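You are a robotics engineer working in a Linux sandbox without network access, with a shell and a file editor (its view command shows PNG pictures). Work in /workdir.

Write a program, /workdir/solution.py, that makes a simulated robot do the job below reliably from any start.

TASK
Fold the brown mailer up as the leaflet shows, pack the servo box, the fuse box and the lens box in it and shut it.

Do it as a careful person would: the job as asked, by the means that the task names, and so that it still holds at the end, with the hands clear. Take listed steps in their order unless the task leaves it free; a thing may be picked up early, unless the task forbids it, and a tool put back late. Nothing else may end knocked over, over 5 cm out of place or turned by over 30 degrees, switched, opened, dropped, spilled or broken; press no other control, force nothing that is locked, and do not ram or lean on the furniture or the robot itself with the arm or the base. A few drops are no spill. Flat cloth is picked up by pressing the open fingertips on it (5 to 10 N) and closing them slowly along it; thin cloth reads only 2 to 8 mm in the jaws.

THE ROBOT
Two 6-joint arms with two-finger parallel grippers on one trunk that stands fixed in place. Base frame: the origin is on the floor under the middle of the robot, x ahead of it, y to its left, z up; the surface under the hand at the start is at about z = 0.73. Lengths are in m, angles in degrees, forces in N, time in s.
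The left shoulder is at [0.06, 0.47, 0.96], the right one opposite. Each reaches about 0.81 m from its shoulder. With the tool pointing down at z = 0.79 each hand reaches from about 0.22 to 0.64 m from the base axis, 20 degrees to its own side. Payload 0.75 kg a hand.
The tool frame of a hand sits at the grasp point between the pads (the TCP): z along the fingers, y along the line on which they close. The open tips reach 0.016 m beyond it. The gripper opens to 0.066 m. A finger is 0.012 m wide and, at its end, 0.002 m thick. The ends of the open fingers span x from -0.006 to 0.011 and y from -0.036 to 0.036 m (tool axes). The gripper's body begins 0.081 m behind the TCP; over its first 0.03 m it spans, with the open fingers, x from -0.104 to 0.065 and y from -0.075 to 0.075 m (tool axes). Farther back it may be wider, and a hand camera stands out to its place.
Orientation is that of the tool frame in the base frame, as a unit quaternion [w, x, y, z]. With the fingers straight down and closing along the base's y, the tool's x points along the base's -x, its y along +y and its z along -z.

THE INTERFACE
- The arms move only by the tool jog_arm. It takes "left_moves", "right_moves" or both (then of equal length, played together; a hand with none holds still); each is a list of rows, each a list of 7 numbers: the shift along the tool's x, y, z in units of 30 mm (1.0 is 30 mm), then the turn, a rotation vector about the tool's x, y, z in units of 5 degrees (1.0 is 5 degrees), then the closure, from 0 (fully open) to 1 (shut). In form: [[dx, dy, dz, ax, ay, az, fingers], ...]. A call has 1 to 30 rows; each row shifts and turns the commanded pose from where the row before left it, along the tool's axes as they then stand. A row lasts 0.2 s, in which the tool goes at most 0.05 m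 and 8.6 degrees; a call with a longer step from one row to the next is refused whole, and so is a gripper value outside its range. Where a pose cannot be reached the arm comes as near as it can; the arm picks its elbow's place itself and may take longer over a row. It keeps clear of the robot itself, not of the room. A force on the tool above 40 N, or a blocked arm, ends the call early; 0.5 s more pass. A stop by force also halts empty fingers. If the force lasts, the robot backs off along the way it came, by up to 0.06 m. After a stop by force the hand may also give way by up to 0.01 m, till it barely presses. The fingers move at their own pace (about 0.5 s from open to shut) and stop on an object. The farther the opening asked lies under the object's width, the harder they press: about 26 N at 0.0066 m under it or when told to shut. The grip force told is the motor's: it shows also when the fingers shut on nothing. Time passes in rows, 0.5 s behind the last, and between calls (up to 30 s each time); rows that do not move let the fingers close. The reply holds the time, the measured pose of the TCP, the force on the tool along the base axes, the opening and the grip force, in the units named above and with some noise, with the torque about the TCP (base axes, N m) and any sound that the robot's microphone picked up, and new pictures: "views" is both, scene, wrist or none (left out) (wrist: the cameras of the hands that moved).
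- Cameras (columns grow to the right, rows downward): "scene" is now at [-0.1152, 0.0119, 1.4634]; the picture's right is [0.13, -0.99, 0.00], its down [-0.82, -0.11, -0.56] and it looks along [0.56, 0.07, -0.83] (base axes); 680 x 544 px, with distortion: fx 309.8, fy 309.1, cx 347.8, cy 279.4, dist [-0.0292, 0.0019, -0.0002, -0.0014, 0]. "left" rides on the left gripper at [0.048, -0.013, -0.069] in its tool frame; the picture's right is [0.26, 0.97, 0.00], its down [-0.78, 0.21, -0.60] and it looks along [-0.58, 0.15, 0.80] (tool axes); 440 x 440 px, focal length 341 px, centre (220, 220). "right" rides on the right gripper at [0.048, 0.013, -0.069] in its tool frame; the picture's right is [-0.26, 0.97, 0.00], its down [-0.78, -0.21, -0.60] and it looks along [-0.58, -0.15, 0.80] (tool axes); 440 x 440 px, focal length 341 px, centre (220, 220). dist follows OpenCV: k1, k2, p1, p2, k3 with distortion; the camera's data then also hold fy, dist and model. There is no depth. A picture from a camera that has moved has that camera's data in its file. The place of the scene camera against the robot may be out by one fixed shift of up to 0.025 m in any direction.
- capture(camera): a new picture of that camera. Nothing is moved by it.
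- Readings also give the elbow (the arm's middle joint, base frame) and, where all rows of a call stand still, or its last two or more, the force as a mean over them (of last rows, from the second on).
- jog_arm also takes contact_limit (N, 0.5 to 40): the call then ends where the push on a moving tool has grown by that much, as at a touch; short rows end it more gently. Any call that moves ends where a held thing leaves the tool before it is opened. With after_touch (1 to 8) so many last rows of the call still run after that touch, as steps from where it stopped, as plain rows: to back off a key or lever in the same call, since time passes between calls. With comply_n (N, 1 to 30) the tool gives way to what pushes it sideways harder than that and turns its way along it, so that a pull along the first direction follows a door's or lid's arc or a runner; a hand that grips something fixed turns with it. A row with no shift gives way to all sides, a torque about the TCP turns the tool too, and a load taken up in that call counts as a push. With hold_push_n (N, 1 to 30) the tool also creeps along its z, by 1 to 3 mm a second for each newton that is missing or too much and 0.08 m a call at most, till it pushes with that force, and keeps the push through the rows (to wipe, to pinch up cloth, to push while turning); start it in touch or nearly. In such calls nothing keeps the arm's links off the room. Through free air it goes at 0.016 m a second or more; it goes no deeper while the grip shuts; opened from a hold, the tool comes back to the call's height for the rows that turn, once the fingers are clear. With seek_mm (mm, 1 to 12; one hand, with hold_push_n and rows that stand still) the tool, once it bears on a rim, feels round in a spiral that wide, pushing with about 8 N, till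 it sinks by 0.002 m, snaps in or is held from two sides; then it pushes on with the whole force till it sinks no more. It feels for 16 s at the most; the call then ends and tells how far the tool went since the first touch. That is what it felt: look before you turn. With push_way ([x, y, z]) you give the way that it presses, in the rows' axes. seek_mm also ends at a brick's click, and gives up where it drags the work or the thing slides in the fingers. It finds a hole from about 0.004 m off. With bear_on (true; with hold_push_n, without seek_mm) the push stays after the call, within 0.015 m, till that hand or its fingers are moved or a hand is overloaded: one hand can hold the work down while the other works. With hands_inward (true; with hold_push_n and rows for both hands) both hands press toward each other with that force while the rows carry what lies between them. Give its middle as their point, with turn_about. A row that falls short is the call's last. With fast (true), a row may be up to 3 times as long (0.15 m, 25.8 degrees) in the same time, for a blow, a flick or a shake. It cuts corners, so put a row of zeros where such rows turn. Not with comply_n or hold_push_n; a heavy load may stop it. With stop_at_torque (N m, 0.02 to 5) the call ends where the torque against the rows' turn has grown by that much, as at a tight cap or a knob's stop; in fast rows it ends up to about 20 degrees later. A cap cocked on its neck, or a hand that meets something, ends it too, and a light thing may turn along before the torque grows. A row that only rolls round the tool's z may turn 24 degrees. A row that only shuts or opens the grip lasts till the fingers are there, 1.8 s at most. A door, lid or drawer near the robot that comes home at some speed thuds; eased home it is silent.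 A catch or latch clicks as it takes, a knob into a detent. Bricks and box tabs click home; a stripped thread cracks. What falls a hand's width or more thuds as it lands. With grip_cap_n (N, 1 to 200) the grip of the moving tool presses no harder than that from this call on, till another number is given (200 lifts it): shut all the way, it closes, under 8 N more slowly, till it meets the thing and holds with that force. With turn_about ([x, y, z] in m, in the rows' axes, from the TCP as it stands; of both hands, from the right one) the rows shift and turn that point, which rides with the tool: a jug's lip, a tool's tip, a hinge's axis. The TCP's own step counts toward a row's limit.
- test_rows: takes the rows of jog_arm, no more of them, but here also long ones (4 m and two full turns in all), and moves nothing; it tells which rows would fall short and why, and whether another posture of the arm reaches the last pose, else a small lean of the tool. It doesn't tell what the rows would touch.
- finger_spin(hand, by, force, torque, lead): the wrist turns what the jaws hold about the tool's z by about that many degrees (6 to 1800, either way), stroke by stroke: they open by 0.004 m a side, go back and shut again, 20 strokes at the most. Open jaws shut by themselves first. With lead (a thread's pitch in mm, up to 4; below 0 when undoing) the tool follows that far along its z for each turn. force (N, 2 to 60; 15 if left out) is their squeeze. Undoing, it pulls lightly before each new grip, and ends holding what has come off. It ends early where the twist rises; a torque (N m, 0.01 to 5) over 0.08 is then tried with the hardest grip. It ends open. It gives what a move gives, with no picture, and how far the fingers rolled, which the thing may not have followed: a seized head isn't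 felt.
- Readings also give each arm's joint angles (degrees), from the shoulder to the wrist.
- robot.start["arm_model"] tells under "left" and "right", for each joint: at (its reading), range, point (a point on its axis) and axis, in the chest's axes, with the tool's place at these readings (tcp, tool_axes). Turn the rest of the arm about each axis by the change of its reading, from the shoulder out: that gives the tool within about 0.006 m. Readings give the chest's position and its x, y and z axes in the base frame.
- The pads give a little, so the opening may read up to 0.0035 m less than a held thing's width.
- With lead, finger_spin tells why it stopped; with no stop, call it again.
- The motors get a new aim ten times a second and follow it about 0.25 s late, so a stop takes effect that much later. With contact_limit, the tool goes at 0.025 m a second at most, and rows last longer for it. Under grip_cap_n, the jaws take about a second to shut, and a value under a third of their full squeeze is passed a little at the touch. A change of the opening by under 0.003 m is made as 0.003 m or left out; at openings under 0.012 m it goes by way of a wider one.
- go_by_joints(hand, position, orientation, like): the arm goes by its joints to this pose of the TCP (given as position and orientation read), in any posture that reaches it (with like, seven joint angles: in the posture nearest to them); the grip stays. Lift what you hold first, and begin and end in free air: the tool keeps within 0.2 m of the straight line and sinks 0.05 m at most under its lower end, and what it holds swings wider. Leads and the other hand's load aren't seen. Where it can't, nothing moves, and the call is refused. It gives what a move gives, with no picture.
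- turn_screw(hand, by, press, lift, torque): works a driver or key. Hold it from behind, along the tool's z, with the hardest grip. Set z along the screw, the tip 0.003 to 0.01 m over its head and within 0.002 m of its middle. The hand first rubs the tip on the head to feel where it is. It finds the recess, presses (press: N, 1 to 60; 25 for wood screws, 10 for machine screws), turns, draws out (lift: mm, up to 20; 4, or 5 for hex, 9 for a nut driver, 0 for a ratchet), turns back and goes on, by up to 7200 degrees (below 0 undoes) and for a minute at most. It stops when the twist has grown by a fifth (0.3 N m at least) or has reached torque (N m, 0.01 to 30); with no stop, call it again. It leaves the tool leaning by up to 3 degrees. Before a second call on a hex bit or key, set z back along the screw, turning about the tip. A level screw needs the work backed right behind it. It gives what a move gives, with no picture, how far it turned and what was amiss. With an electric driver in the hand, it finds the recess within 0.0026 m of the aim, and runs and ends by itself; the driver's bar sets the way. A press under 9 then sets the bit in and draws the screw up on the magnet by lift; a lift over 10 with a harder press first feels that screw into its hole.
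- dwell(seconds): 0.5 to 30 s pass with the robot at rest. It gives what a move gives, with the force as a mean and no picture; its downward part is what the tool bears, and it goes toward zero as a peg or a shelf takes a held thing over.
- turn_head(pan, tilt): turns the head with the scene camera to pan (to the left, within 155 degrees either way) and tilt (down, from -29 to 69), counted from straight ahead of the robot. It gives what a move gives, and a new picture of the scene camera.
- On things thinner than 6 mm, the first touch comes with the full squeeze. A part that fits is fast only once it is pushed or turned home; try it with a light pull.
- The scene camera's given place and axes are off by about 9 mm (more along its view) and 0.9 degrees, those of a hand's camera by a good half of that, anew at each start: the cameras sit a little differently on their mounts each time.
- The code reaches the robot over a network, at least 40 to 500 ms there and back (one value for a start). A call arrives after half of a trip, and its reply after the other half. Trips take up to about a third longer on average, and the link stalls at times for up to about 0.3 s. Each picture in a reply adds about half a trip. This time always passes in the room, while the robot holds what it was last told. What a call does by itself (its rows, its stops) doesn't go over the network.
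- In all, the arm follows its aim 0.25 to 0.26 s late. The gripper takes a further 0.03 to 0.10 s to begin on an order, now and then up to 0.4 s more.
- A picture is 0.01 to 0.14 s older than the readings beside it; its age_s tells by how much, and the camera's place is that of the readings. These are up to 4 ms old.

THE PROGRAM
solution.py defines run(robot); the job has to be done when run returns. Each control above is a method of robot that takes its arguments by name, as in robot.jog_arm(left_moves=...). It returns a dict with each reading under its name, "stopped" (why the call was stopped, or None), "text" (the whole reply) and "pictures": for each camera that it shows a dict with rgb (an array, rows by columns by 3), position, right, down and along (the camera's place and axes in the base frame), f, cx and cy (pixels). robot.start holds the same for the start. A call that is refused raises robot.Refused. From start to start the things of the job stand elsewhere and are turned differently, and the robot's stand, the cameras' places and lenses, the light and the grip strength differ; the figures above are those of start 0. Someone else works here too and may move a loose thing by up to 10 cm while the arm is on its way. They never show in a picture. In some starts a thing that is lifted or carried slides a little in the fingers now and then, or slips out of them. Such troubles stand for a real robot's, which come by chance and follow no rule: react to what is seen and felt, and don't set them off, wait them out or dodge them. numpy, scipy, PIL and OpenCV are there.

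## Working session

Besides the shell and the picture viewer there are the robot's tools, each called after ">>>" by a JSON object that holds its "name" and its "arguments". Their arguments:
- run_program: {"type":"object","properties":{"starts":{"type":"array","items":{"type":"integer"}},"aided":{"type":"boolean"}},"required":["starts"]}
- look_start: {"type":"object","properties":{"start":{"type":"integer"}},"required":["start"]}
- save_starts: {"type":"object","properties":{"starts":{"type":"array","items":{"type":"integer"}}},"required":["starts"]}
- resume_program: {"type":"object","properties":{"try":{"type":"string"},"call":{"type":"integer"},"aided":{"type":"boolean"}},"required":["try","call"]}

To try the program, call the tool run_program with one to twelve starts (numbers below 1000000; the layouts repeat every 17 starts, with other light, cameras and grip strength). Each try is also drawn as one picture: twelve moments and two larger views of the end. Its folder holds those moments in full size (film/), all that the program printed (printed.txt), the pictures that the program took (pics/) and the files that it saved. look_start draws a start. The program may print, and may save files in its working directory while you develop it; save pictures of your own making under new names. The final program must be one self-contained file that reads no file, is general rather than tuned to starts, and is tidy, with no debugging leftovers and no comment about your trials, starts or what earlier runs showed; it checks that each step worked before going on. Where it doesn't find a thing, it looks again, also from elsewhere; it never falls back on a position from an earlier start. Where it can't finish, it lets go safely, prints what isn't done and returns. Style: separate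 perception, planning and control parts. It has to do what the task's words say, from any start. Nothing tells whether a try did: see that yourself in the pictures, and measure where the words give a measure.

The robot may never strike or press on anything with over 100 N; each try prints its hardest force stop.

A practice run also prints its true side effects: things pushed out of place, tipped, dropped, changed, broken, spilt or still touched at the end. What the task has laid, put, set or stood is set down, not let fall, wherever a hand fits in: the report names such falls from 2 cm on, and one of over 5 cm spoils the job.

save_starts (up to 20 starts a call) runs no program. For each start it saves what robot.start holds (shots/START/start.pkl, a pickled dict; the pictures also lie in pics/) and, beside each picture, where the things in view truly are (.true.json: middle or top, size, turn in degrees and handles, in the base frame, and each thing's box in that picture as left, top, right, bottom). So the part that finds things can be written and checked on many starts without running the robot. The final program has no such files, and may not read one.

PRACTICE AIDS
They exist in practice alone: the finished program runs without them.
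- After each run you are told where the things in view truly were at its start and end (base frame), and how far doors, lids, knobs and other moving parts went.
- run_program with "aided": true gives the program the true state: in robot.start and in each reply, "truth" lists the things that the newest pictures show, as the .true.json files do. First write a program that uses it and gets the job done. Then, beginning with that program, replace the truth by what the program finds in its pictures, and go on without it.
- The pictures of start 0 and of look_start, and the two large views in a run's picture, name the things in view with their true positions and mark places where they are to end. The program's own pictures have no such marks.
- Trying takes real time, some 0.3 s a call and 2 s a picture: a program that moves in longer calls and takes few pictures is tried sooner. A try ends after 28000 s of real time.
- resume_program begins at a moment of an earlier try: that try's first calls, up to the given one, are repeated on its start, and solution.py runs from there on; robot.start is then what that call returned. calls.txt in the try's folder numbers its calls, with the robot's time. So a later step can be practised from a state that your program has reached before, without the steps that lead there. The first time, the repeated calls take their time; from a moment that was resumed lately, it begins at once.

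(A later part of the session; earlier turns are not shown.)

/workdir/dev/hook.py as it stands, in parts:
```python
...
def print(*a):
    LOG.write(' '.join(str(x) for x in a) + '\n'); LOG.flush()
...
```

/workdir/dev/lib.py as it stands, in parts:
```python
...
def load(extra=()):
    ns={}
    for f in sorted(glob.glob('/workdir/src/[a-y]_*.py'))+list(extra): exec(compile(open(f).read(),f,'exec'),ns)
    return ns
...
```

```bash
cd /workdir && for f in x5 x6 x7 x8 x9 xb xc xd; do echo "### $f"; cat dev/$f.py; done; cat dev/fitlib.py
```

```text
### x5
def exact(): print('     ', {short(n): a for n, a in true_folds(True).items()})
WALL_KEYS = np.array([  # outer, top, inner, reach, lean, pitch, spin, width, u, force
    (0, 0, 20, 52, 44, 0, 90, 40, 20, 0), (0, 3, 38, 49, 44, 0, 90, 40, 20, 1), (0, 3, 38, 27, 44, 0, 90, 40, 20, 1),
    (16, 9, 38, 26, 44, 0, 90, 40, 20, 2), (45, 10, 38, 30, 34, -8, 125, 37, 12, 2), (90, 8, 34, 35, 16, -22, 175, 34, 6, 2),
    (68, 2, 26, 9, 18, -22, 175, 34, 6, 0), (90, 10, 30, 9, 14, -24, 180, 34, 8, 3),
    (91, 40, 36, 9, 8, -24, 180, 34, 8, 8), (91, 68, 38, 9, 3, -24, 180, 34, 8, 7), (91, 88, 40, 10, 0, -24, 180, 34, 8, 5),
    (90, 85, 62, 27, 0, -24, 180, 34, 8, 3), (90, 80, 85, 42, 0, -24, 180, 28, 8, 2)], float)
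def wall_at(b, hand, t):
    s = SIDE[hand]
    al, top, inner, d, lean, pitch, spin, w, u, force = [np.interp(t, range(len(WALL_KEYS)), c) for c in WALL_KEYS.T]
    f = {hand + ' outer': al, hand + ' top': top, hand + ' inner': inner}
    pose = pushing_pose(b, hand + ' inner', inner, (u, s * (159 + d)), b.axes @ attitude(hand, lean, pitch, spin), 1 - w / 66, s, folds=f)
    pose = shifted(pose, Z * max(0, TABLE + 0.003 - finger_cloud(pose)[:, 2].min()))
    return pose, force * b.frames(f)[hand + ' inner'][0][:, 2]
def wall_steps(rig, hand, ts):
    b = rig.belief; arm = rig.arms[hand]; arm.pusher = TIP + Y * SIDE[hand] * 0.018; Dev.finger[hand] = SIDE[hand]
    for t in ts:
        T(f'wall{t}'); arm.push = wall_at(b, hand, t)[1]; rig.go(hand, *[wall_at(b, hand, x)[0] for x in (t - 0.375, t - 0.25, t - 0.125, t)], step=0.008, hold=1 if t > 7 else 0)
def pinch_pose(b, h, z=20, grip=1.0): return at_tip(b.point(10, SIDE[h] * 89.7, z), b.axes @ attitude(h, 0, -24, 180), grip)
def lock(rig, h):
    b = rig.belief; arm = rig.arms[h]; sync(rig); Dev.finger[h] = 0
    arm.push = np.zeros(3); arm.pusher = TIP; T('pinch'); rig.go(h, pinch_pose(b, h, grip=0.75), hold=2); rig.go(h, pinch_pose(b, h), hold=6, grip_cap_n=200)
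    for f in (14, 28):
        T(f'press{f}'); arm.push = -Z * f; rig.go(h, rig.goal(h), hold=3)
    arm.push = np.zeros(3); rig.go(h, rig.goal(h))
    T('open'); rig.grip(h, 0.7); rig.shift(h, -rig.goal(h).axes[:, 2] * 0.06); sync(rig)
    def top(z, u=0): return at_tip(b.point(u, SIDE[h] * 87.5, z), b.axes @ attitude(h, 0, -24, 180), 1.0)
    rig.go(h, top(76), hold=2); rig.go(h, shifted(top(64), -rig.lag(h) * (1, 1, 0)), step=0.004)
    T('seat'); rig.press([h], 30); rig.call('dwell', seconds=2); rig.press([h], 0); rig.shift(h, Z * 0.012)
def clamp(rig, h):
    b = rig.belief; T('clamp'); sync(rig)
    rig.go(h, pinch_pose(b, h, 75, 0.6), hold=1); rig.go(h, shifted(pinch_pose(b, h, 35, 0.6), -rig.lag(h) * (1, 1, 0))); rig.grip(h, 1.0, hold=4); rig.press([h], 8)
def main(rig, extra):
    lock(rig, 'right'); clamp(rig, 'right'); checkpoint(rig, 'R')
    h = 'left'; T('off'); rig.arms[h].push = np.zeros(3); rig.shift(h, Z * 0.012 + rig.belief.axes @ Y * 0.01, step=0.004); retire(rig, h); look(rig); b = rig.belief
    Dev.finger[h] = 1; first = wall_at(b, h, 0)[0]; checkpoint(rig, 'R2')
    T('wall'); approach(rig, h, shifted(first, b.axes @ Y * 0.02)); rig.go(h, first, step=0.008)
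    wall_steps(rig, h, np.arange(0.5, 10.01, 0.5)); rig.call('dwell', seconds=5)
    wall_steps(rig, h, np.arange(10.5, 12.01, 0.5)); checkpoint(rig, 'L1'); lock(rig, h); checkpoint(rig, 'L2')
### x6
WALL_KEYS = np.array([  # outer, top, inner, reach, lean, pitch, spin, width, u, force
    (0, 0, 20, 52, 44, 0, 90, 40, 20, 0), (0, 3, 36, 49, 44, 0, 90, 40, 20, 1), (0, 3, 36, 24, 44, 0, 90, 40, 20, 1),
    (16, 8, 36, 23, 48, 0, 90, 40, 20, 2), (45, 8, 40, 27, 34, -8, 125, 37, 12, 2), (90, 8, 42, 32, 16, -22, 175, 34, 8, 2),
    (68, 2, 30, 6, 18, -22, 175, 34, 8, 0), (90, 6, 34, 6, 14, -24, 180, 34, 8, 3),
    (91, 40, 40, 6, 8, -24, 180, 34, 8, 9), (91, 68, 40, 7, 3, -24, 180, 34, 8, 7), (91, 88, 42, 9, 0, -24, 180, 34, 8, 4),
    (90, 94, 48, 27, 0, -24, 180, 38, 8, 2), (90, 96, 60, 52, 0, -24, 180, 38, 8, 1)], float)
def lock(rig, h):
    b = rig.belief; arm = rig.arms[h]; Dev.finger[h] = SIDE[h]; s = SIDE[h]
    def pinch(w, grip=None):
        p = at_tip(b.point(8, s * (94.5 - w / 2), 12), b.axes @ attitude(h, 0, -24, 180), 1 - w / 66)
        return p if grip is None else p._replace(grip=grip)
    arm.push = Z * 2; arm.pusher = TIP; T('pinch'); rig.go(h, pinch(28), step=0.003); rig.go(h, pinch(20, 1.0), hold=2); rig.go(h, pinch(9.4, 1.0), step=0.003, hold=3)
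    for f in (14, 28):
        T(f'press{f}'); arm.push = -Z * f; rig.go(h, rig.goal(h), hold=3)
    arm.push = -Z * 8; rig.go(h, rig.goal(h))
    T('open'); rig.grip(h, 0.7); arm.push = np.zeros(3); rig.shift(h, -rig.goal(h).axes[:, 2] * 0.07); sync(rig); Dev.finger[h] = 0
    def top(z, u=0): return at_tip(b.point(u, SIDE[h] * 87.5, z), b.axes @ attitude(h, 0, -24, 180), 1.0)
    rig.go(h, top(76), hold=2); rig.go(h, shifted(top(64), -rig.lag(h) * (1, 1, 0)), step=0.004)
    T('seat'); rig.press([h], 28); rig.call('dwell', seconds=1); rig.press([h], 0); rig.shift(h, Z * 0.012)
def main(rig, extra):
    h = 'left'; b = rig.belief; arm = rig.arms[h]
    Dev.finger[h] = 1; first = wall_at(b, h, 0)[0]
    T('wall'); approach(rig, h, shifted(first, b.axes @ Y * 0.02)); rig.go(h, first, step=0.008)
    wall_steps(rig, h, np.arange(0.5, 12.01, 0.5)); checkpoint(rig, 'L1'); lock(rig, h)
    retire(rig, h); rig.press(['right'], 0); rig.grip('right', 0.6); retire(rig, 'right', 0.07); rig.call('dwell', seconds=5); look(rig); checkpoint(rig, 'L2')
### x7
def pack(rig, hand, name, across, u, v, pitch, width):
    b = rig.belief; pick(rig, hand, name, across, -pitch, 150); T('carry')
    pose = at_tip(b.point(u, v, 10), b.axes @ attitude(hand, 0, pitch, 180), 1.0); over = shifted(pose, -pose.axes[:, 2] * 0.085)
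    rig.shift(hand, Z * (TABLE + 0.09 - rig.tip(hand)[2])); rig.go(hand, *rig.swing(hand, over), hold=2)
    fix = -rig.lag(hand) * (1, 1, 0); T('lower'); rig.go(hand, shifted(pose, fix + Z * 0.006), step=0.015); rig.go(hand, shifted(pose, fix), step=0.003, hold=1)
    rig.grip(hand, 1 - (width + 5) / 66, grip_cap_n=200); rig.go(hand, over._replace(grip=rig.goal(hand).grip), step=0.02); rig.view(hand)
    c, yaw = true_box(name); print(name, b.axes.T @ (c - b.origin) * 1000, yaw - np.degrees(b.x[2]))
def hold_down(rig, hand, force=25):
    b = rig.belief; T('hold'); Dev.finger[hand] = 0
    pose = at_tip(b.point(0, SIDE[hand] * 89, 63.5), b.axes @ attitude(hand, 45, 0, 0))
    approach(rig, hand, shifted(pose, Z * 0.01)); rig.go(hand, shifted(pose, -rig.lag(hand) * (1, 1, 0)), step=0.004); rig.press([hand], force); sync(rig)
def bend_tuck(rig, hand, top=105):
    b = rig.belief; s = SIDE[hand]; T('tuck'); Dev.finger[hand] = 0
    def pose(t, grip=1.0): return at_tip(b.point(256, s * 58, 1.5, 'tuck', {'tuck': t}), b.axes @ attitude(hand, 72, -t, -90), grip)
    approach(rig, hand, pose(0, 0.6)); rig.grip(hand, 1.0, hold=4, grip_cap_n=14)
    for part in np.linspace(0, top, 13)[1:].reshape(3, 4): T(f'tuck{part[-1]:.0f}'); rig.go(hand, *[pose(t) for t in part], step_angle=5)
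    rig.call('dwell', seconds=6); rig.go(hand, *[pose(t) for t in np.linspace(top, 68, 5)], step_angle=5)
    rig.grip(hand, 0.7, grip_cap_n=200); rig.shift(hand, -rig.goal(hand).axes[:, 2] * 0.07); look(rig)
def wing(rig, hand):
    push(rig, hand, hand + ' wing', 148, (155, SIDE[hand] * 116), lambda a: (55, -a / 5, 0), moment=0.11, wait=10)
def close(rig, hand):
    b = rig.belief; s = SIDE[hand]; arm = rig.arms[hand]; Dev.finger[hand] = 0; t0 = b.fold('tuck'); l0 = b.fold('lid')
    keys = np.array([(l0, t0, 5), (8, 85, 0), (30, 105, -15), (52, 116, -30), (62, 114, -35), (70, 106, -35)], float)
    def at(x):
        l, t, pitch = [np.interp(x, range(len(keys)), c) for c in keys.T]
        return pushing_pose(b, 'tuck', t, (254, -s * 30), b.axes @ attitude(hand, 15, pitch, 0), folds={'lid': l}), b.frames({'lid': l, 'tuck': t})['tuck'][0][:, 2]
    T('close'); approach(rig, hand, shifted(at(0)[0], -0.01 * at(0)[1])); arm.pusher = TIP
    for x in np.arange(0.5, len(keys) - 0.99, 0.5):
        T(f'close{x}'); arm.push = at(x)[1] * 5; rig.go(hand, at(x - 0.25)[0], at(x)[0], step=0.008)
    arm.push = np.zeros(3); rig.shift(hand, -at(x)[1] * 0.015 + Z * 0.005, step=0.005); rig.shift(hand, Z * 0.06); look(rig)
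    def down(l): return pushing_pose(b, 'lid', l, (205, 0), b.axes @ attitude(hand, 15, -10, 0))
    T('shut'); l0 = b.fold('lid'); rig.go(hand, shifted(down(l0), Z * 0.025), down(l0))
    for l in (80, 86, 91): arm.push = -Z * 3; rig.go(hand, down(l), step=0.005)
    rig.press([hand], 8); rig.call('dwell', seconds=10); retire(rig, hand); look(rig)
def main(rig, extra):
    pack(rig, 'right', 'servo', 'short', 6, -32, -24, 36); rig.go('right', *rig.swing('right', home('right')))
    pack(rig, 'left', 'fuse', 'long', 26, 25, -24, 50); pack(rig, 'left', 'lens', 'long', -19, 25, -5, 44); rig.go('left', *rig.swing('left', home('left'))); look(rig); checkpoint(rig, 'P')
    hold_down(rig, 'left'); bend_tuck(rig, 'right'); checkpoint(rig, 'TU'); wing(rig, 'right'); retire(rig, 'left')
    hold_down(rig, 'right'); wing(rig, 'left'); checkpoint(rig, 'W'); close(rig, 'left'); retire(rig, 'right'); rig.call('dwell', seconds=10); look(rig)
### x8
def travel(rig, hand, goal, load=None, **kw):
    b = rig.belief; o = OTHER[hand]; s = SIDE[hand]; other = rig.goal(o)
    others = [arm_cloud(o, upright_joints(o, other.position, other.axes), other.grip)]
    places = [b.point(u, s * v, z) for u, v, z in ((-10, 230, 190), (-60, 230, 120), (-50, 130, 130), (-40, 40, 130), (-60, 330, 200), (100, 260, 200), (130, 260, 90))]
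    t = _time.process_time()
    route = plan_route(Obstacles(b.frames(), np.vstack(others), load), hand, rig.goal(hand), goal, places)
    print(f'   route {len(route)} poses, {_time.process_time() - t:.1f} s')
    rig.go(hand, *route, **kw)
def approach(rig, hand, pose, back=0.06, direct=False):
    pose = shifted(pose, Z * max(0, TABLE + 0.004 - finger_cloud(pose)[:, 2].min()))
    if direct: rig.go(hand, above(pose, back))
    else: travel(rig, hand, above(pose, back))
    rig.go(hand, pose)
def retire(rig, hand, back=0.06, far=True):
    rig.arms[hand].push = np.zeros(3); pose = rig.goal(hand)
    rig.go(hand, shifted(pose, Z * 0.008), above(pose, back))
    if far: travel(rig, hand, home(hand)._replace(grip=pose.grip))
def pick(rig, hand, name, across, tilt, spin_near):
    c, yaw = true_box(name); s = SIDE[hand]; T('pick'); Dev.finger[hand] = 0
    yaw = yaw + (90 if across == 'long' else 0)
    yaw = -s * spin_near + wrap(yaw + s * spin_near, 180)
    axes = rot(Z, yaw) @ DOWN @ rot(Y, tilt)
    pose = at_tip(c + Z * 0.007, axes, 0.0)
    travel(rig, hand, shifted(pose, Z * 0.04)); rig.go(hand, shifted(pose, Z * 0.02), hold=1); rig.go(hand, shifted(pose, -rig.lag(hand) * (1, 1, 0)), step=0.01)
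    rig.grip(hand, 1.0, hold=3, grip_cap_n=15); rig.shift(hand, Z * 0.03, step=0.015)
    return (c + box_corners((-29, -18, 0), (29, 18, 18)) @ rot(Z, true_box(name)[1]).T - pose.position) @ pose.axes
def pack(rig, hand, name, across, u, v, pitch, width):
    b = rig.belief; load = surface_points(pick(rig, hand, name, across, -pitch, 150), 6 * MM); T('carry')
    pose = at_tip(b.point(u, v, 10), b.axes @ attitude(hand, 0, pitch, 180), 1.0); over = shifted(pose, -pose.axes[:, 2] * 0.085)
    travel(rig, hand, over, load, hold=2)
    fix = -rig.lag(hand) * (1, 1, 0); T('lower'); rig.go(hand, shifted(pose, fix + Z * 0.006), step=0.015); rig.go(hand, shifted(pose, fix), step=0.003, hold=1)
    rig.grip(hand, 1 - (width + 5) / 66, grip_cap_n=200); rig.go(hand, over._replace(grip=rig.goal(hand).grip), step=0.02); rig.view(hand)
    c, yaw = true_box(name); print(name, b.axes.T @ (c - b.origin) * 1000, yaw - np.degrees(b.x[2]))
def main(rig, extra):
    pack(rig, 'right', 'servo', 'short', 6, -32, -24, 36); travel(rig, 'right', home('right'))
    pack(rig, 'left', 'fuse', 'long', 26, 25, -24, 50); pack(rig, 'left', 'lens', 'long', -19, 25, -5, 44); travel(rig, 'left', home('left')); look(rig); checkpoint(rig, 'P')
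    hold_down(rig, 'left'); bend_tuck(rig, 'right'); checkpoint(rig, 'TU'); wing(rig, 'right'); retire(rig, 'left')
    hold_down(rig, 'right'); wing(rig, 'left'); checkpoint(rig, 'W'); close(rig, 'left'); retire(rig, 'right'); rig.call('dwell', seconds=10); look(rig)
### x9
def hold_inside(rig, hand, u, v, force=15):
    b = rig.belief; T('hold'); Dev.finger[hand] = 0
    pose = at_tip(b.point(u, v, 23), b.axes @ attitude(hand, 8, -26, 180))
    travel(rig, hand, shifted(pose, -pose.axes[:, 2] * 0.055)); rig.go(hand, shifted(pose, Z * 0.008)); rig.go(hand, shifted(pose, -rig.lag(hand) * (1, 1, 0)), step=0.004); rig.press([hand], force); sync(rig)
def let_go(rig, hand):
    rig.arms[hand].push = np.zeros(3); rig.shift(hand, Z * 0.005); rig.shift(hand, -rig.goal(hand).axes[:, 2] * 0.05)
def wing_pose(b, hand, a):
    s = SIDE[hand]; w = np.interp(a, (0, 100, 120, 140, 160, 175), (52, 48, 41, 30, 19, 9))
    return pushing_pose(b, hand + ' wing', a, (172, s * 120), b.axes @ attitude(hand, 70, 0, -90), 1 - w / 66, s)
def wing(rig, hand):
    b = rig.belief; s = SIDE[hand]; arm = rig.arms[hand]; Dev.finger[hand] = s; T('wing'); a0 = b.fold(hand + ' wing')
    normal = lambda a: b.frames({hand + ' wing': a})[hand + ' wing'][0][:, 2]
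    approach(rig, hand, shifted(wing_pose(b, hand, a0), -0.01 * normal(a0)), back=0.04); arm.pusher = TIP + Y * s * 0.025
    for a in (30, 60, 90, 115, 140):
        T(f'wing{a}'); arm.push = 3 * normal(a - 10) * ((0.3, 1, 0) if a > 120 else 1); rig.go(hand, *[wing_pose(b, hand, x) for x in np.linspace(a0, a, 5)[1:]], step=0.006); a0 = a
    T('pinch'); arm.push = np.zeros(3); rig.go(hand, wing_pose(b, hand, 160), wing_pose(b, hand, 175)._replace(grip=1.0), hold=4, grip_cap_n=9); rig.call('dwell', seconds=10)
    T('open'); rig.go(hand, *[wing_pose(b, hand, x) for x in (160, 140, 120, 100, 80)], step=0.008, grip_cap_n=200); rig.shift(hand, -rig.goal(hand).axes[:, 2] * 0.04); rig.view(hand); sync(rig)
def main(rig, extra):
    hold_inside(rig, 'left', 17, 25); bend_tuck(rig, 'right'); checkpoint(rig, 'TU'); wing(rig, 'right'); travel(rig, 'right', home('right')); let_go(rig, 'left'); travel(rig, 'left', home('left')); look(rig)
    hold_inside(rig, 'right', 3, -33); wing(rig, 'left'); travel(rig, 'left', home('left')); let_go(rig, 'right'); travel(rig, 'right', home('right')); look(rig); checkpoint(rig, 'W')
### xb
def hold_down(rig, hand, force=18):
    b = rig.belief; T('hold'); s = SIDE[hand]; Dev.finger[hand] = -s
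    pose = at_tip(b.point(0, s * 89.5, 62.3), b.axes @ attitude(hand, 55, 0, 0), 0.55, -s)
    approach(rig, hand, shifted(pose, Z * 0.01)); rig.go(hand, shifted(pose, -rig.lag(hand) * (1, 1, 0)), step=0.004); rig.press([hand], force, -s); sync(rig)
def close(rig, hand):
    b = rig.belief; s = SIDE[hand]; arm = rig.arms[hand]; Dev.finger[hand] = 0; arm.pusher = TIP
    def at(l, t, r):
        k = np.clip((l + t - 60) / 116, 0, 1)
        return pushing_pose(b, 'tuck', t, (225.5 + r, -s * 30), b.axes @ attitude(hand, 35 - 28 * k, -5 - 44 * k, 0), 0.94, folds={'lid': l})
    def axes(l, t): fr = b.frames({'lid': l, 'tuck': t}); return fr['tuck'][0][:, 2], fr['lid'][0][:, 0], fr['lid'][0][:, 2]
    l0, t0 = b.fold('lid'), b.fold('tuck')
    T('crease'); approach(rig, hand, shifted(at(l0, t0, 13), -0.008 * axes(l0, t0)[0]), back=0.02); rig.go(hand, at(l0, t0, 13), step=0.004)
    for l in (12, 25, 40, 55, 68, 78):
        n, along, ln = axes(l, 72); arm.push = ln * 2.7 - along * 4; T(f'crease{l}'); rig.go(hand, at((l + l0) / 2, 72, 13), at(l, 72, 13), step=0.008); l0 = l
    rig.call('dwell', seconds=10); arm.push = np.zeros(3)
    rig.go(hand, at(65, 65, 13), at(52, 60, 13), at(40, 55, 13), step=0.008); look(rig); checkpoint(rig, 'C1')
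    keys = np.array([(b.fold('lid'), b.fold('tuck')), (50, 80), (50, 98), (54, 110), (62, 111), (68, 108), (73, 103)], float)
    key = lambda x: [np.interp(x, range(len(keys)), c) for c in keys.T]
    rig.go(hand, shifted(at(*key(0), 32), -0.01 * axes(*key(0))[0]))
    for x in np.arange(0.5, len(keys) - 0.99, 0.5):
        T(f'close{x}'); n, along, ln = axes(*key(x)); arm.push = n * min(4.5, 1.5 + x) + ln * np.interp(x, (3, 5), (0, 1.5)); rig.go(hand, at(*key(x - 0.25), 32), at(*key(x), 32), step=0.006)
    arm.push = np.zeros(3); rig.shift(hand, -n * 0.012 + Z * 0.008, step=0.005); rig.shift(hand, Z * 0.06); look(rig); checkpoint(rig, 'C2')
    def down(l): return pushing_pose(b, 'lid', l, (205, 0), b.axes @ attitude(hand, 10, -10, 0), 0.94)
    T('shut'); l0 = b.fold('lid'); rig.go(hand, shifted(down(l0), Z * 0.025), down(l0))
    for l in (80, 86, 91): arm.push = -Z * 3; rig.go(hand, down(l), step=0.005)
    rig.press([hand], 8); rig.call('dwell', seconds=10); retire(rig, hand); look(rig)
def main(rig, extra):
    hold_down(rig, 'right'); close(rig, 'left'); retire(rig, 'right'); rig.call('dwell', seconds=30); look(rig); checkpoint(rig, 'Z')
### xc
def straddle(b, hand, l, t, r=31):
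    s = SIDE[hand]; lean = 12; w = 2 * r * np.cos(np.radians(t / 2)) + 3.3
    return pushing_pose(b, 'tuck', t, (225.5 + r, -s * 30), b.axes @ attitude(hand, lean, 90 - l - t / 2, 90), 1 - w / 66, -s, folds={'lid': l})
def tuck_in(rig, hand):
    b = rig.belief; s = SIDE[hand]; arm = rig.arms[hand]; Dev.finger[hand] = -s; arm.pusher = TIP
    keys = np.array([(b.fold('lid'), b.fold('tuck')), (53, 78), (54, 96), (55, 111), (62, 112), (70, 107)], float)
    key = lambda x: [np.interp(x, range(len(keys)), c) for c in keys.T]
    def normals(l, t): fr = b.frames({'lid': l, 'tuck': t}); return fr['tuck'][0][:, 2], fr['lid'][0][:, 2]
    T('straddle'); approach(rig, hand, shifted(straddle(b, hand, *key(0)), Z * 0.008), back=0.02)
    for x in np.arange(0.5, len(keys) - 0.99, 0.5):
        T(f'close{x}'); n, ln = normals(*key(x)); arm.push = n * min(3, 1 + x) + ln * np.interp(x, (0, 3, 5), (0, 1, 2.5)); rig.go(hand, straddle(b, hand, *key(x - 0.25)), straddle(b, hand, *key(x)), step=0.005, step_angle=3)
    checkpoint(rig, 'C2')
    def down(l, w=52, pitch=-12): return pushing_pose(b, 'lid', l, (194.5, -s * 30), b.axes @ attitude(hand, 12, pitch, 90), 1 - w / 66, s)
    T('shut'); Dev.finger[hand] = s; arm.pusher = TIP + Y * s * 0.025; arm.push = -Z * 3; rig.go(hand, down(71, 46, -24), down(72), step_angle=3)
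    for l in (78, 84, 91): rig.go(hand, down(l), step=0.005)
    rig.press([hand], 6, s); rig.call('dwell', seconds=10); retire(rig, hand); look(rig)
def main(rig, extra):
    tuck_in(rig, 'left'); retire(rig, 'right'); rig.call('dwell', seconds=30); look(rig); checkpoint(rig, 'Z')
### xd
def main(rig, extra):
    b = rig.belief; rig.view('right'); h = 'left'
    for lean, pitch, spin, aim, dist in ((15, 0, 90, (0, 80, 40), 0.2), (5, -10, -90, (0, 80, 40), 0.2), (35, 0, -90, (0, 80, 40), 0.22), (10, -24, 180, (-20, 60, 40), 0.2), (20, -5, 0, (0, 70, 40), 0.2)):
        try: travel(rig, h, look_pose(h, b.point(*aim), dist, b.axes @ attitude(h, lean, pitch, spin)), hold=1); rig.view(h)
        except Failure as e: print(e)
    rig.view('scene')
import sys; sys.path.insert(0,'/workdir/dev')
from lib import *
TRUE_NAME = {'front': 'front wall', 'back': 'back wall', 'lid': 'lid', 'tuck': 'tuck flap'}
for _s in SIDE:
    TRUE_NAME.update({_s + ' front ear': _s + ' front ear', _s + ' back ear': _s + ' back ear', _s + ' wing': _s + ' lid wing',
                      _s + ' outer': _s + ' outer wall', _s + ' top': _s + ' wall top', _s + ' inner': _s + ' inner wall'})
def short(n): return ''.join(w[0] for w in n.split())
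def captures(r): return [e for e in pickle.load(open(sorted(glob.glob(f'/workdir/runs/{r}*'))[0]+'/log.pkl','rb')) if e['name']=='capture']
def view_of(e): return View(list(e['reply']['pictures'])[0],e['reply'])
def true_belief(e):
    b=Belief(); b.x=e['x'].copy(); b.cov=e['cov'].copy(); T=e['truth']
    for n,t in TRUE_NAME.items():
        if t in T: b.reset(FOLD[n],np.radians(T[t]['now']),1e-4)
    m=T['brown mailer']; b.reset(POSE,vec(*m['centre'][:2],np.radians(m['yaw']+90)),1e-4); return b
def overlay(b,v,scale=1.5,crop=None):
    e=visible_edges(b,v); im=cv2.resize(v.rgb,None,fx=scale,fy=scale,interpolation=cv2.INTER_CUBIC)
    m=cv2.resize(robot_mask(b,v),None,fx=scale,fy=scale)>0; im[m]=im[m]*0.7+vec(0,0,40)
    for p,o in zip(e.pixels,e.outline):
        a,c=((p[[0,-1]]+0.5)*scale-0.5)*16
        cv2.line(im,tuple(a.astype(int)),tuple(c.astype(int)),(255,0,0) if o else (0,255,0),1,cv2.LINE_AA,4)
    if v.name=='scene':
        c=(b.camera(v).project(b.point(30,0,60))*scale).astype(int); h=330; im=np.pad(im,((h,h),(h,h),(0,0)))[c[1]:c[1]+2*h,c[0]:c[0]+2*h]
    return im
def save(ims,cols=3,path='/tmp/m.png'):
    ims=list(ims)+[np.zeros_like(ims[0])]*(-len(ims)%cols)
    cv2.imwrite(path,np.vstack([np.hstack(ims[i:i+cols]) for i in range(0,len(ims),cols)])[:,:,::-1])
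def true_pose(T):
    m=T['brown mailer']; src=[vec(0,0)]; dst=[vec(*m['centre'][:2])]
    piv={'front wall':(-56.5,0),'back wall':(56.5,0),'left outer wall':(0,93),'right outer wall':(0,-93)}
    if abs(T.get('back wall',{}).get('now',0))<1: piv.update({'left inner wall':(0,159),'right inner wall':(0,-159),'left wall top':(0,152.3),'right wall top':(0,-152.3),'lid':(115.8,0),'tuck flap':(225.5,0)})
    for n,p in piv.items():
        if n in T: src.append(vec(*p)*MM); dst.append(vec(*T[n]['pivot'][:2]))
    src,dst=np.array(src),np.array(dst); a,c=src-src.mean(0),dst-dst.mean(0); y0=np.radians(m['yaw']+90)
    yaw=np.arctan2((a[:,0]*c[:,1]-a[:,1]*c[:,0]).sum()+0.004*np.sin(y0),(a*c).sum()+0.004*np.cos(y0))
    return vec(*(dst.mean(0)-turn(Z,yaw)[:2,:2]@src.mean(0)),yaw)
```

View /workdir/start0/pics/000_scene.png

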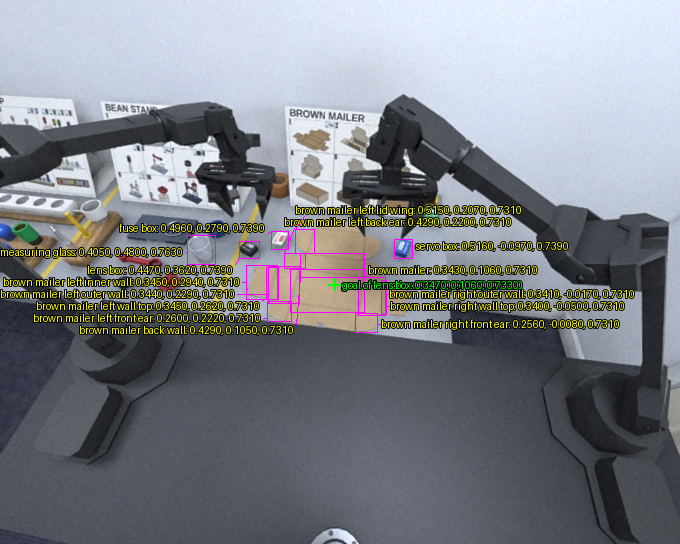

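```bash
cd /workdir && ls shots/0 shots/0/pics; python3 - <<'E'
import json,glob
for s in range(17):
    f=glob.glob(f'/workdir/shots/{s}/**/*scene*.true.json',recursive=True)[0]
    T=json.load(open(f)); 
    if isinstance(T,dict): T=T.get('things',T)
    out=[]
    for t in T:
        n=t['name']
        if n.startswith('brown mailer '): continue
        c=t.get('centre') or t.get('top') or t.get('pivot')
        if n in('brown mailer','servo box','fuse box','lens box'):
            out.append(f"{n.split()[0]} {c[0]:.3f},{c[1]:.3f} y{t.get('yaw',0)+(90 if n=='brown mailer' else 0):.0f}")
    print(s,' | '.join(out))
print([t['name'] for t in T])
E
ls runs | tail -20
```

```text
shots/0:
pics
start.pkl

shots/0/pics:
000_left.json
000_left.png
000_left.true.json
000_right.json
000_right.png
000_right.true.json
000_scene.json
000_scene.png
000_scene.true.json
0 brown 0.343,0.106 y-1 | servo 0.516,-0.097 y-16 | fuse 0.496,0.279 y172 | lens 0.447,0.362 y-115
1 brown 0.271,0.008 y10 | servo 0.427,-0.268 y32 | fuse 0.395,0.260 y176 | lens 0.242,0.288 y130
2 brown 0.318,-0.034 y-24 | servo 0.349,-0.276 y32 | fuse 0.408,0.239 y119 | lens 0.269,0.169 y66
3 brown 0.277,0.036 y-16 | servo 0.373,-0.202 y-158 | fuse 0.292,0.298 y-170 | lens 0.476,0.290 y120
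4 brown 0.306,0.060 y1 | servo 0.438,-0.231 y-18 | fuse 0.296,0.344 y-11 | lens 0.403,0.298 y87
5 brown 0.323,0.058 y-21 | servo 0.375,-0.202 y12 | fuse 0.525,0.350 y27 | lens 0.577,0.161 y-147
6 brown 0.344,0.061 y-10 | servo 0.464,-0.163 y73 | fuse 0.300,0.353 y-173 | lens 0.423,0.326 y26
7 brown 0.347,-0.014 y37 | servo 0.503,-0.252 y179 | fuse 0.310,0.279 y149 | lens 0.314,0.212 y-167
8 brown 0.274,0.084 y-12 | servo 0.353,-0.118 y12 | fuse 0.417,0.324 y-114 | lens 0.312,0.390 y62
9 brown 0.279,0.081 y-31 | servo 0.360,-0.196 y-162 | fuse 0.517,0.248 y-29 | lens 0.258,0.316 y-136
10 brown 0.318,0.015 y-26 | servo 0.341,-0.228 y113 | fuse 0.520,0.158 y13 | lens 0.235,0.292 y-89
11 brown 0.300,0.184 y-24 | servo 0.326,-0.127 y-19 | fuse 0.284,0.432 y-134 | lens 0.463,0.411 y69
12 brown 0.286,-0.045 y12 | servo 0.477,-0.236 y81 | fuse 0.238,0.276 y42 | lens 0.391,0.171 y-156
13 brown 0.256,0.061 y4 | servo 0.302,-0.264 y-111 | fuse 0.250,0.341 y63 | lens 0.479,0.257 y-28
14 brown 0.320,0.096 y-30 | servo 0.301,-0.168 y-28 | fuse 0.288,0.327 y176 | lens 0.375,0.372 y64
15 brown 0.230,0.191 y-17 | servo 0.450,-0.067 y-84 | fuse 0.394,0.412 y25 | lens 0.439,0.321 y-70
16 brown 0.257,0.007 y-2 | servo 0.429,-0.212 y-114 | fuse 0.345,0.297 y-47 | lens 0.426,0.232 y159
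['brown mailer', 'servo box', 'brown mailer inside', 'fuse box', 'lens box', 'measuring glass', 'brown mailer left inner wall', 'brown mailer left wall top', 'brown mailer left back ear', 'brown mailer left outer wall', 'brown mailer right outer wall', 'brown mailer right back ear', 'brown mailer back wall', 'brown mailer right wall top', 'glass cradle', 'brown mailer left lid wing']
065_start4
066_start4
067_start4
068_start4
069_start4
070_start4
071_start4
072_start4
073_start4
074_start4
075_start4
076_start4
077_start0
077_start1
077_start2
077_start3
077_start5
077_start6
077_start7
077_start8
```

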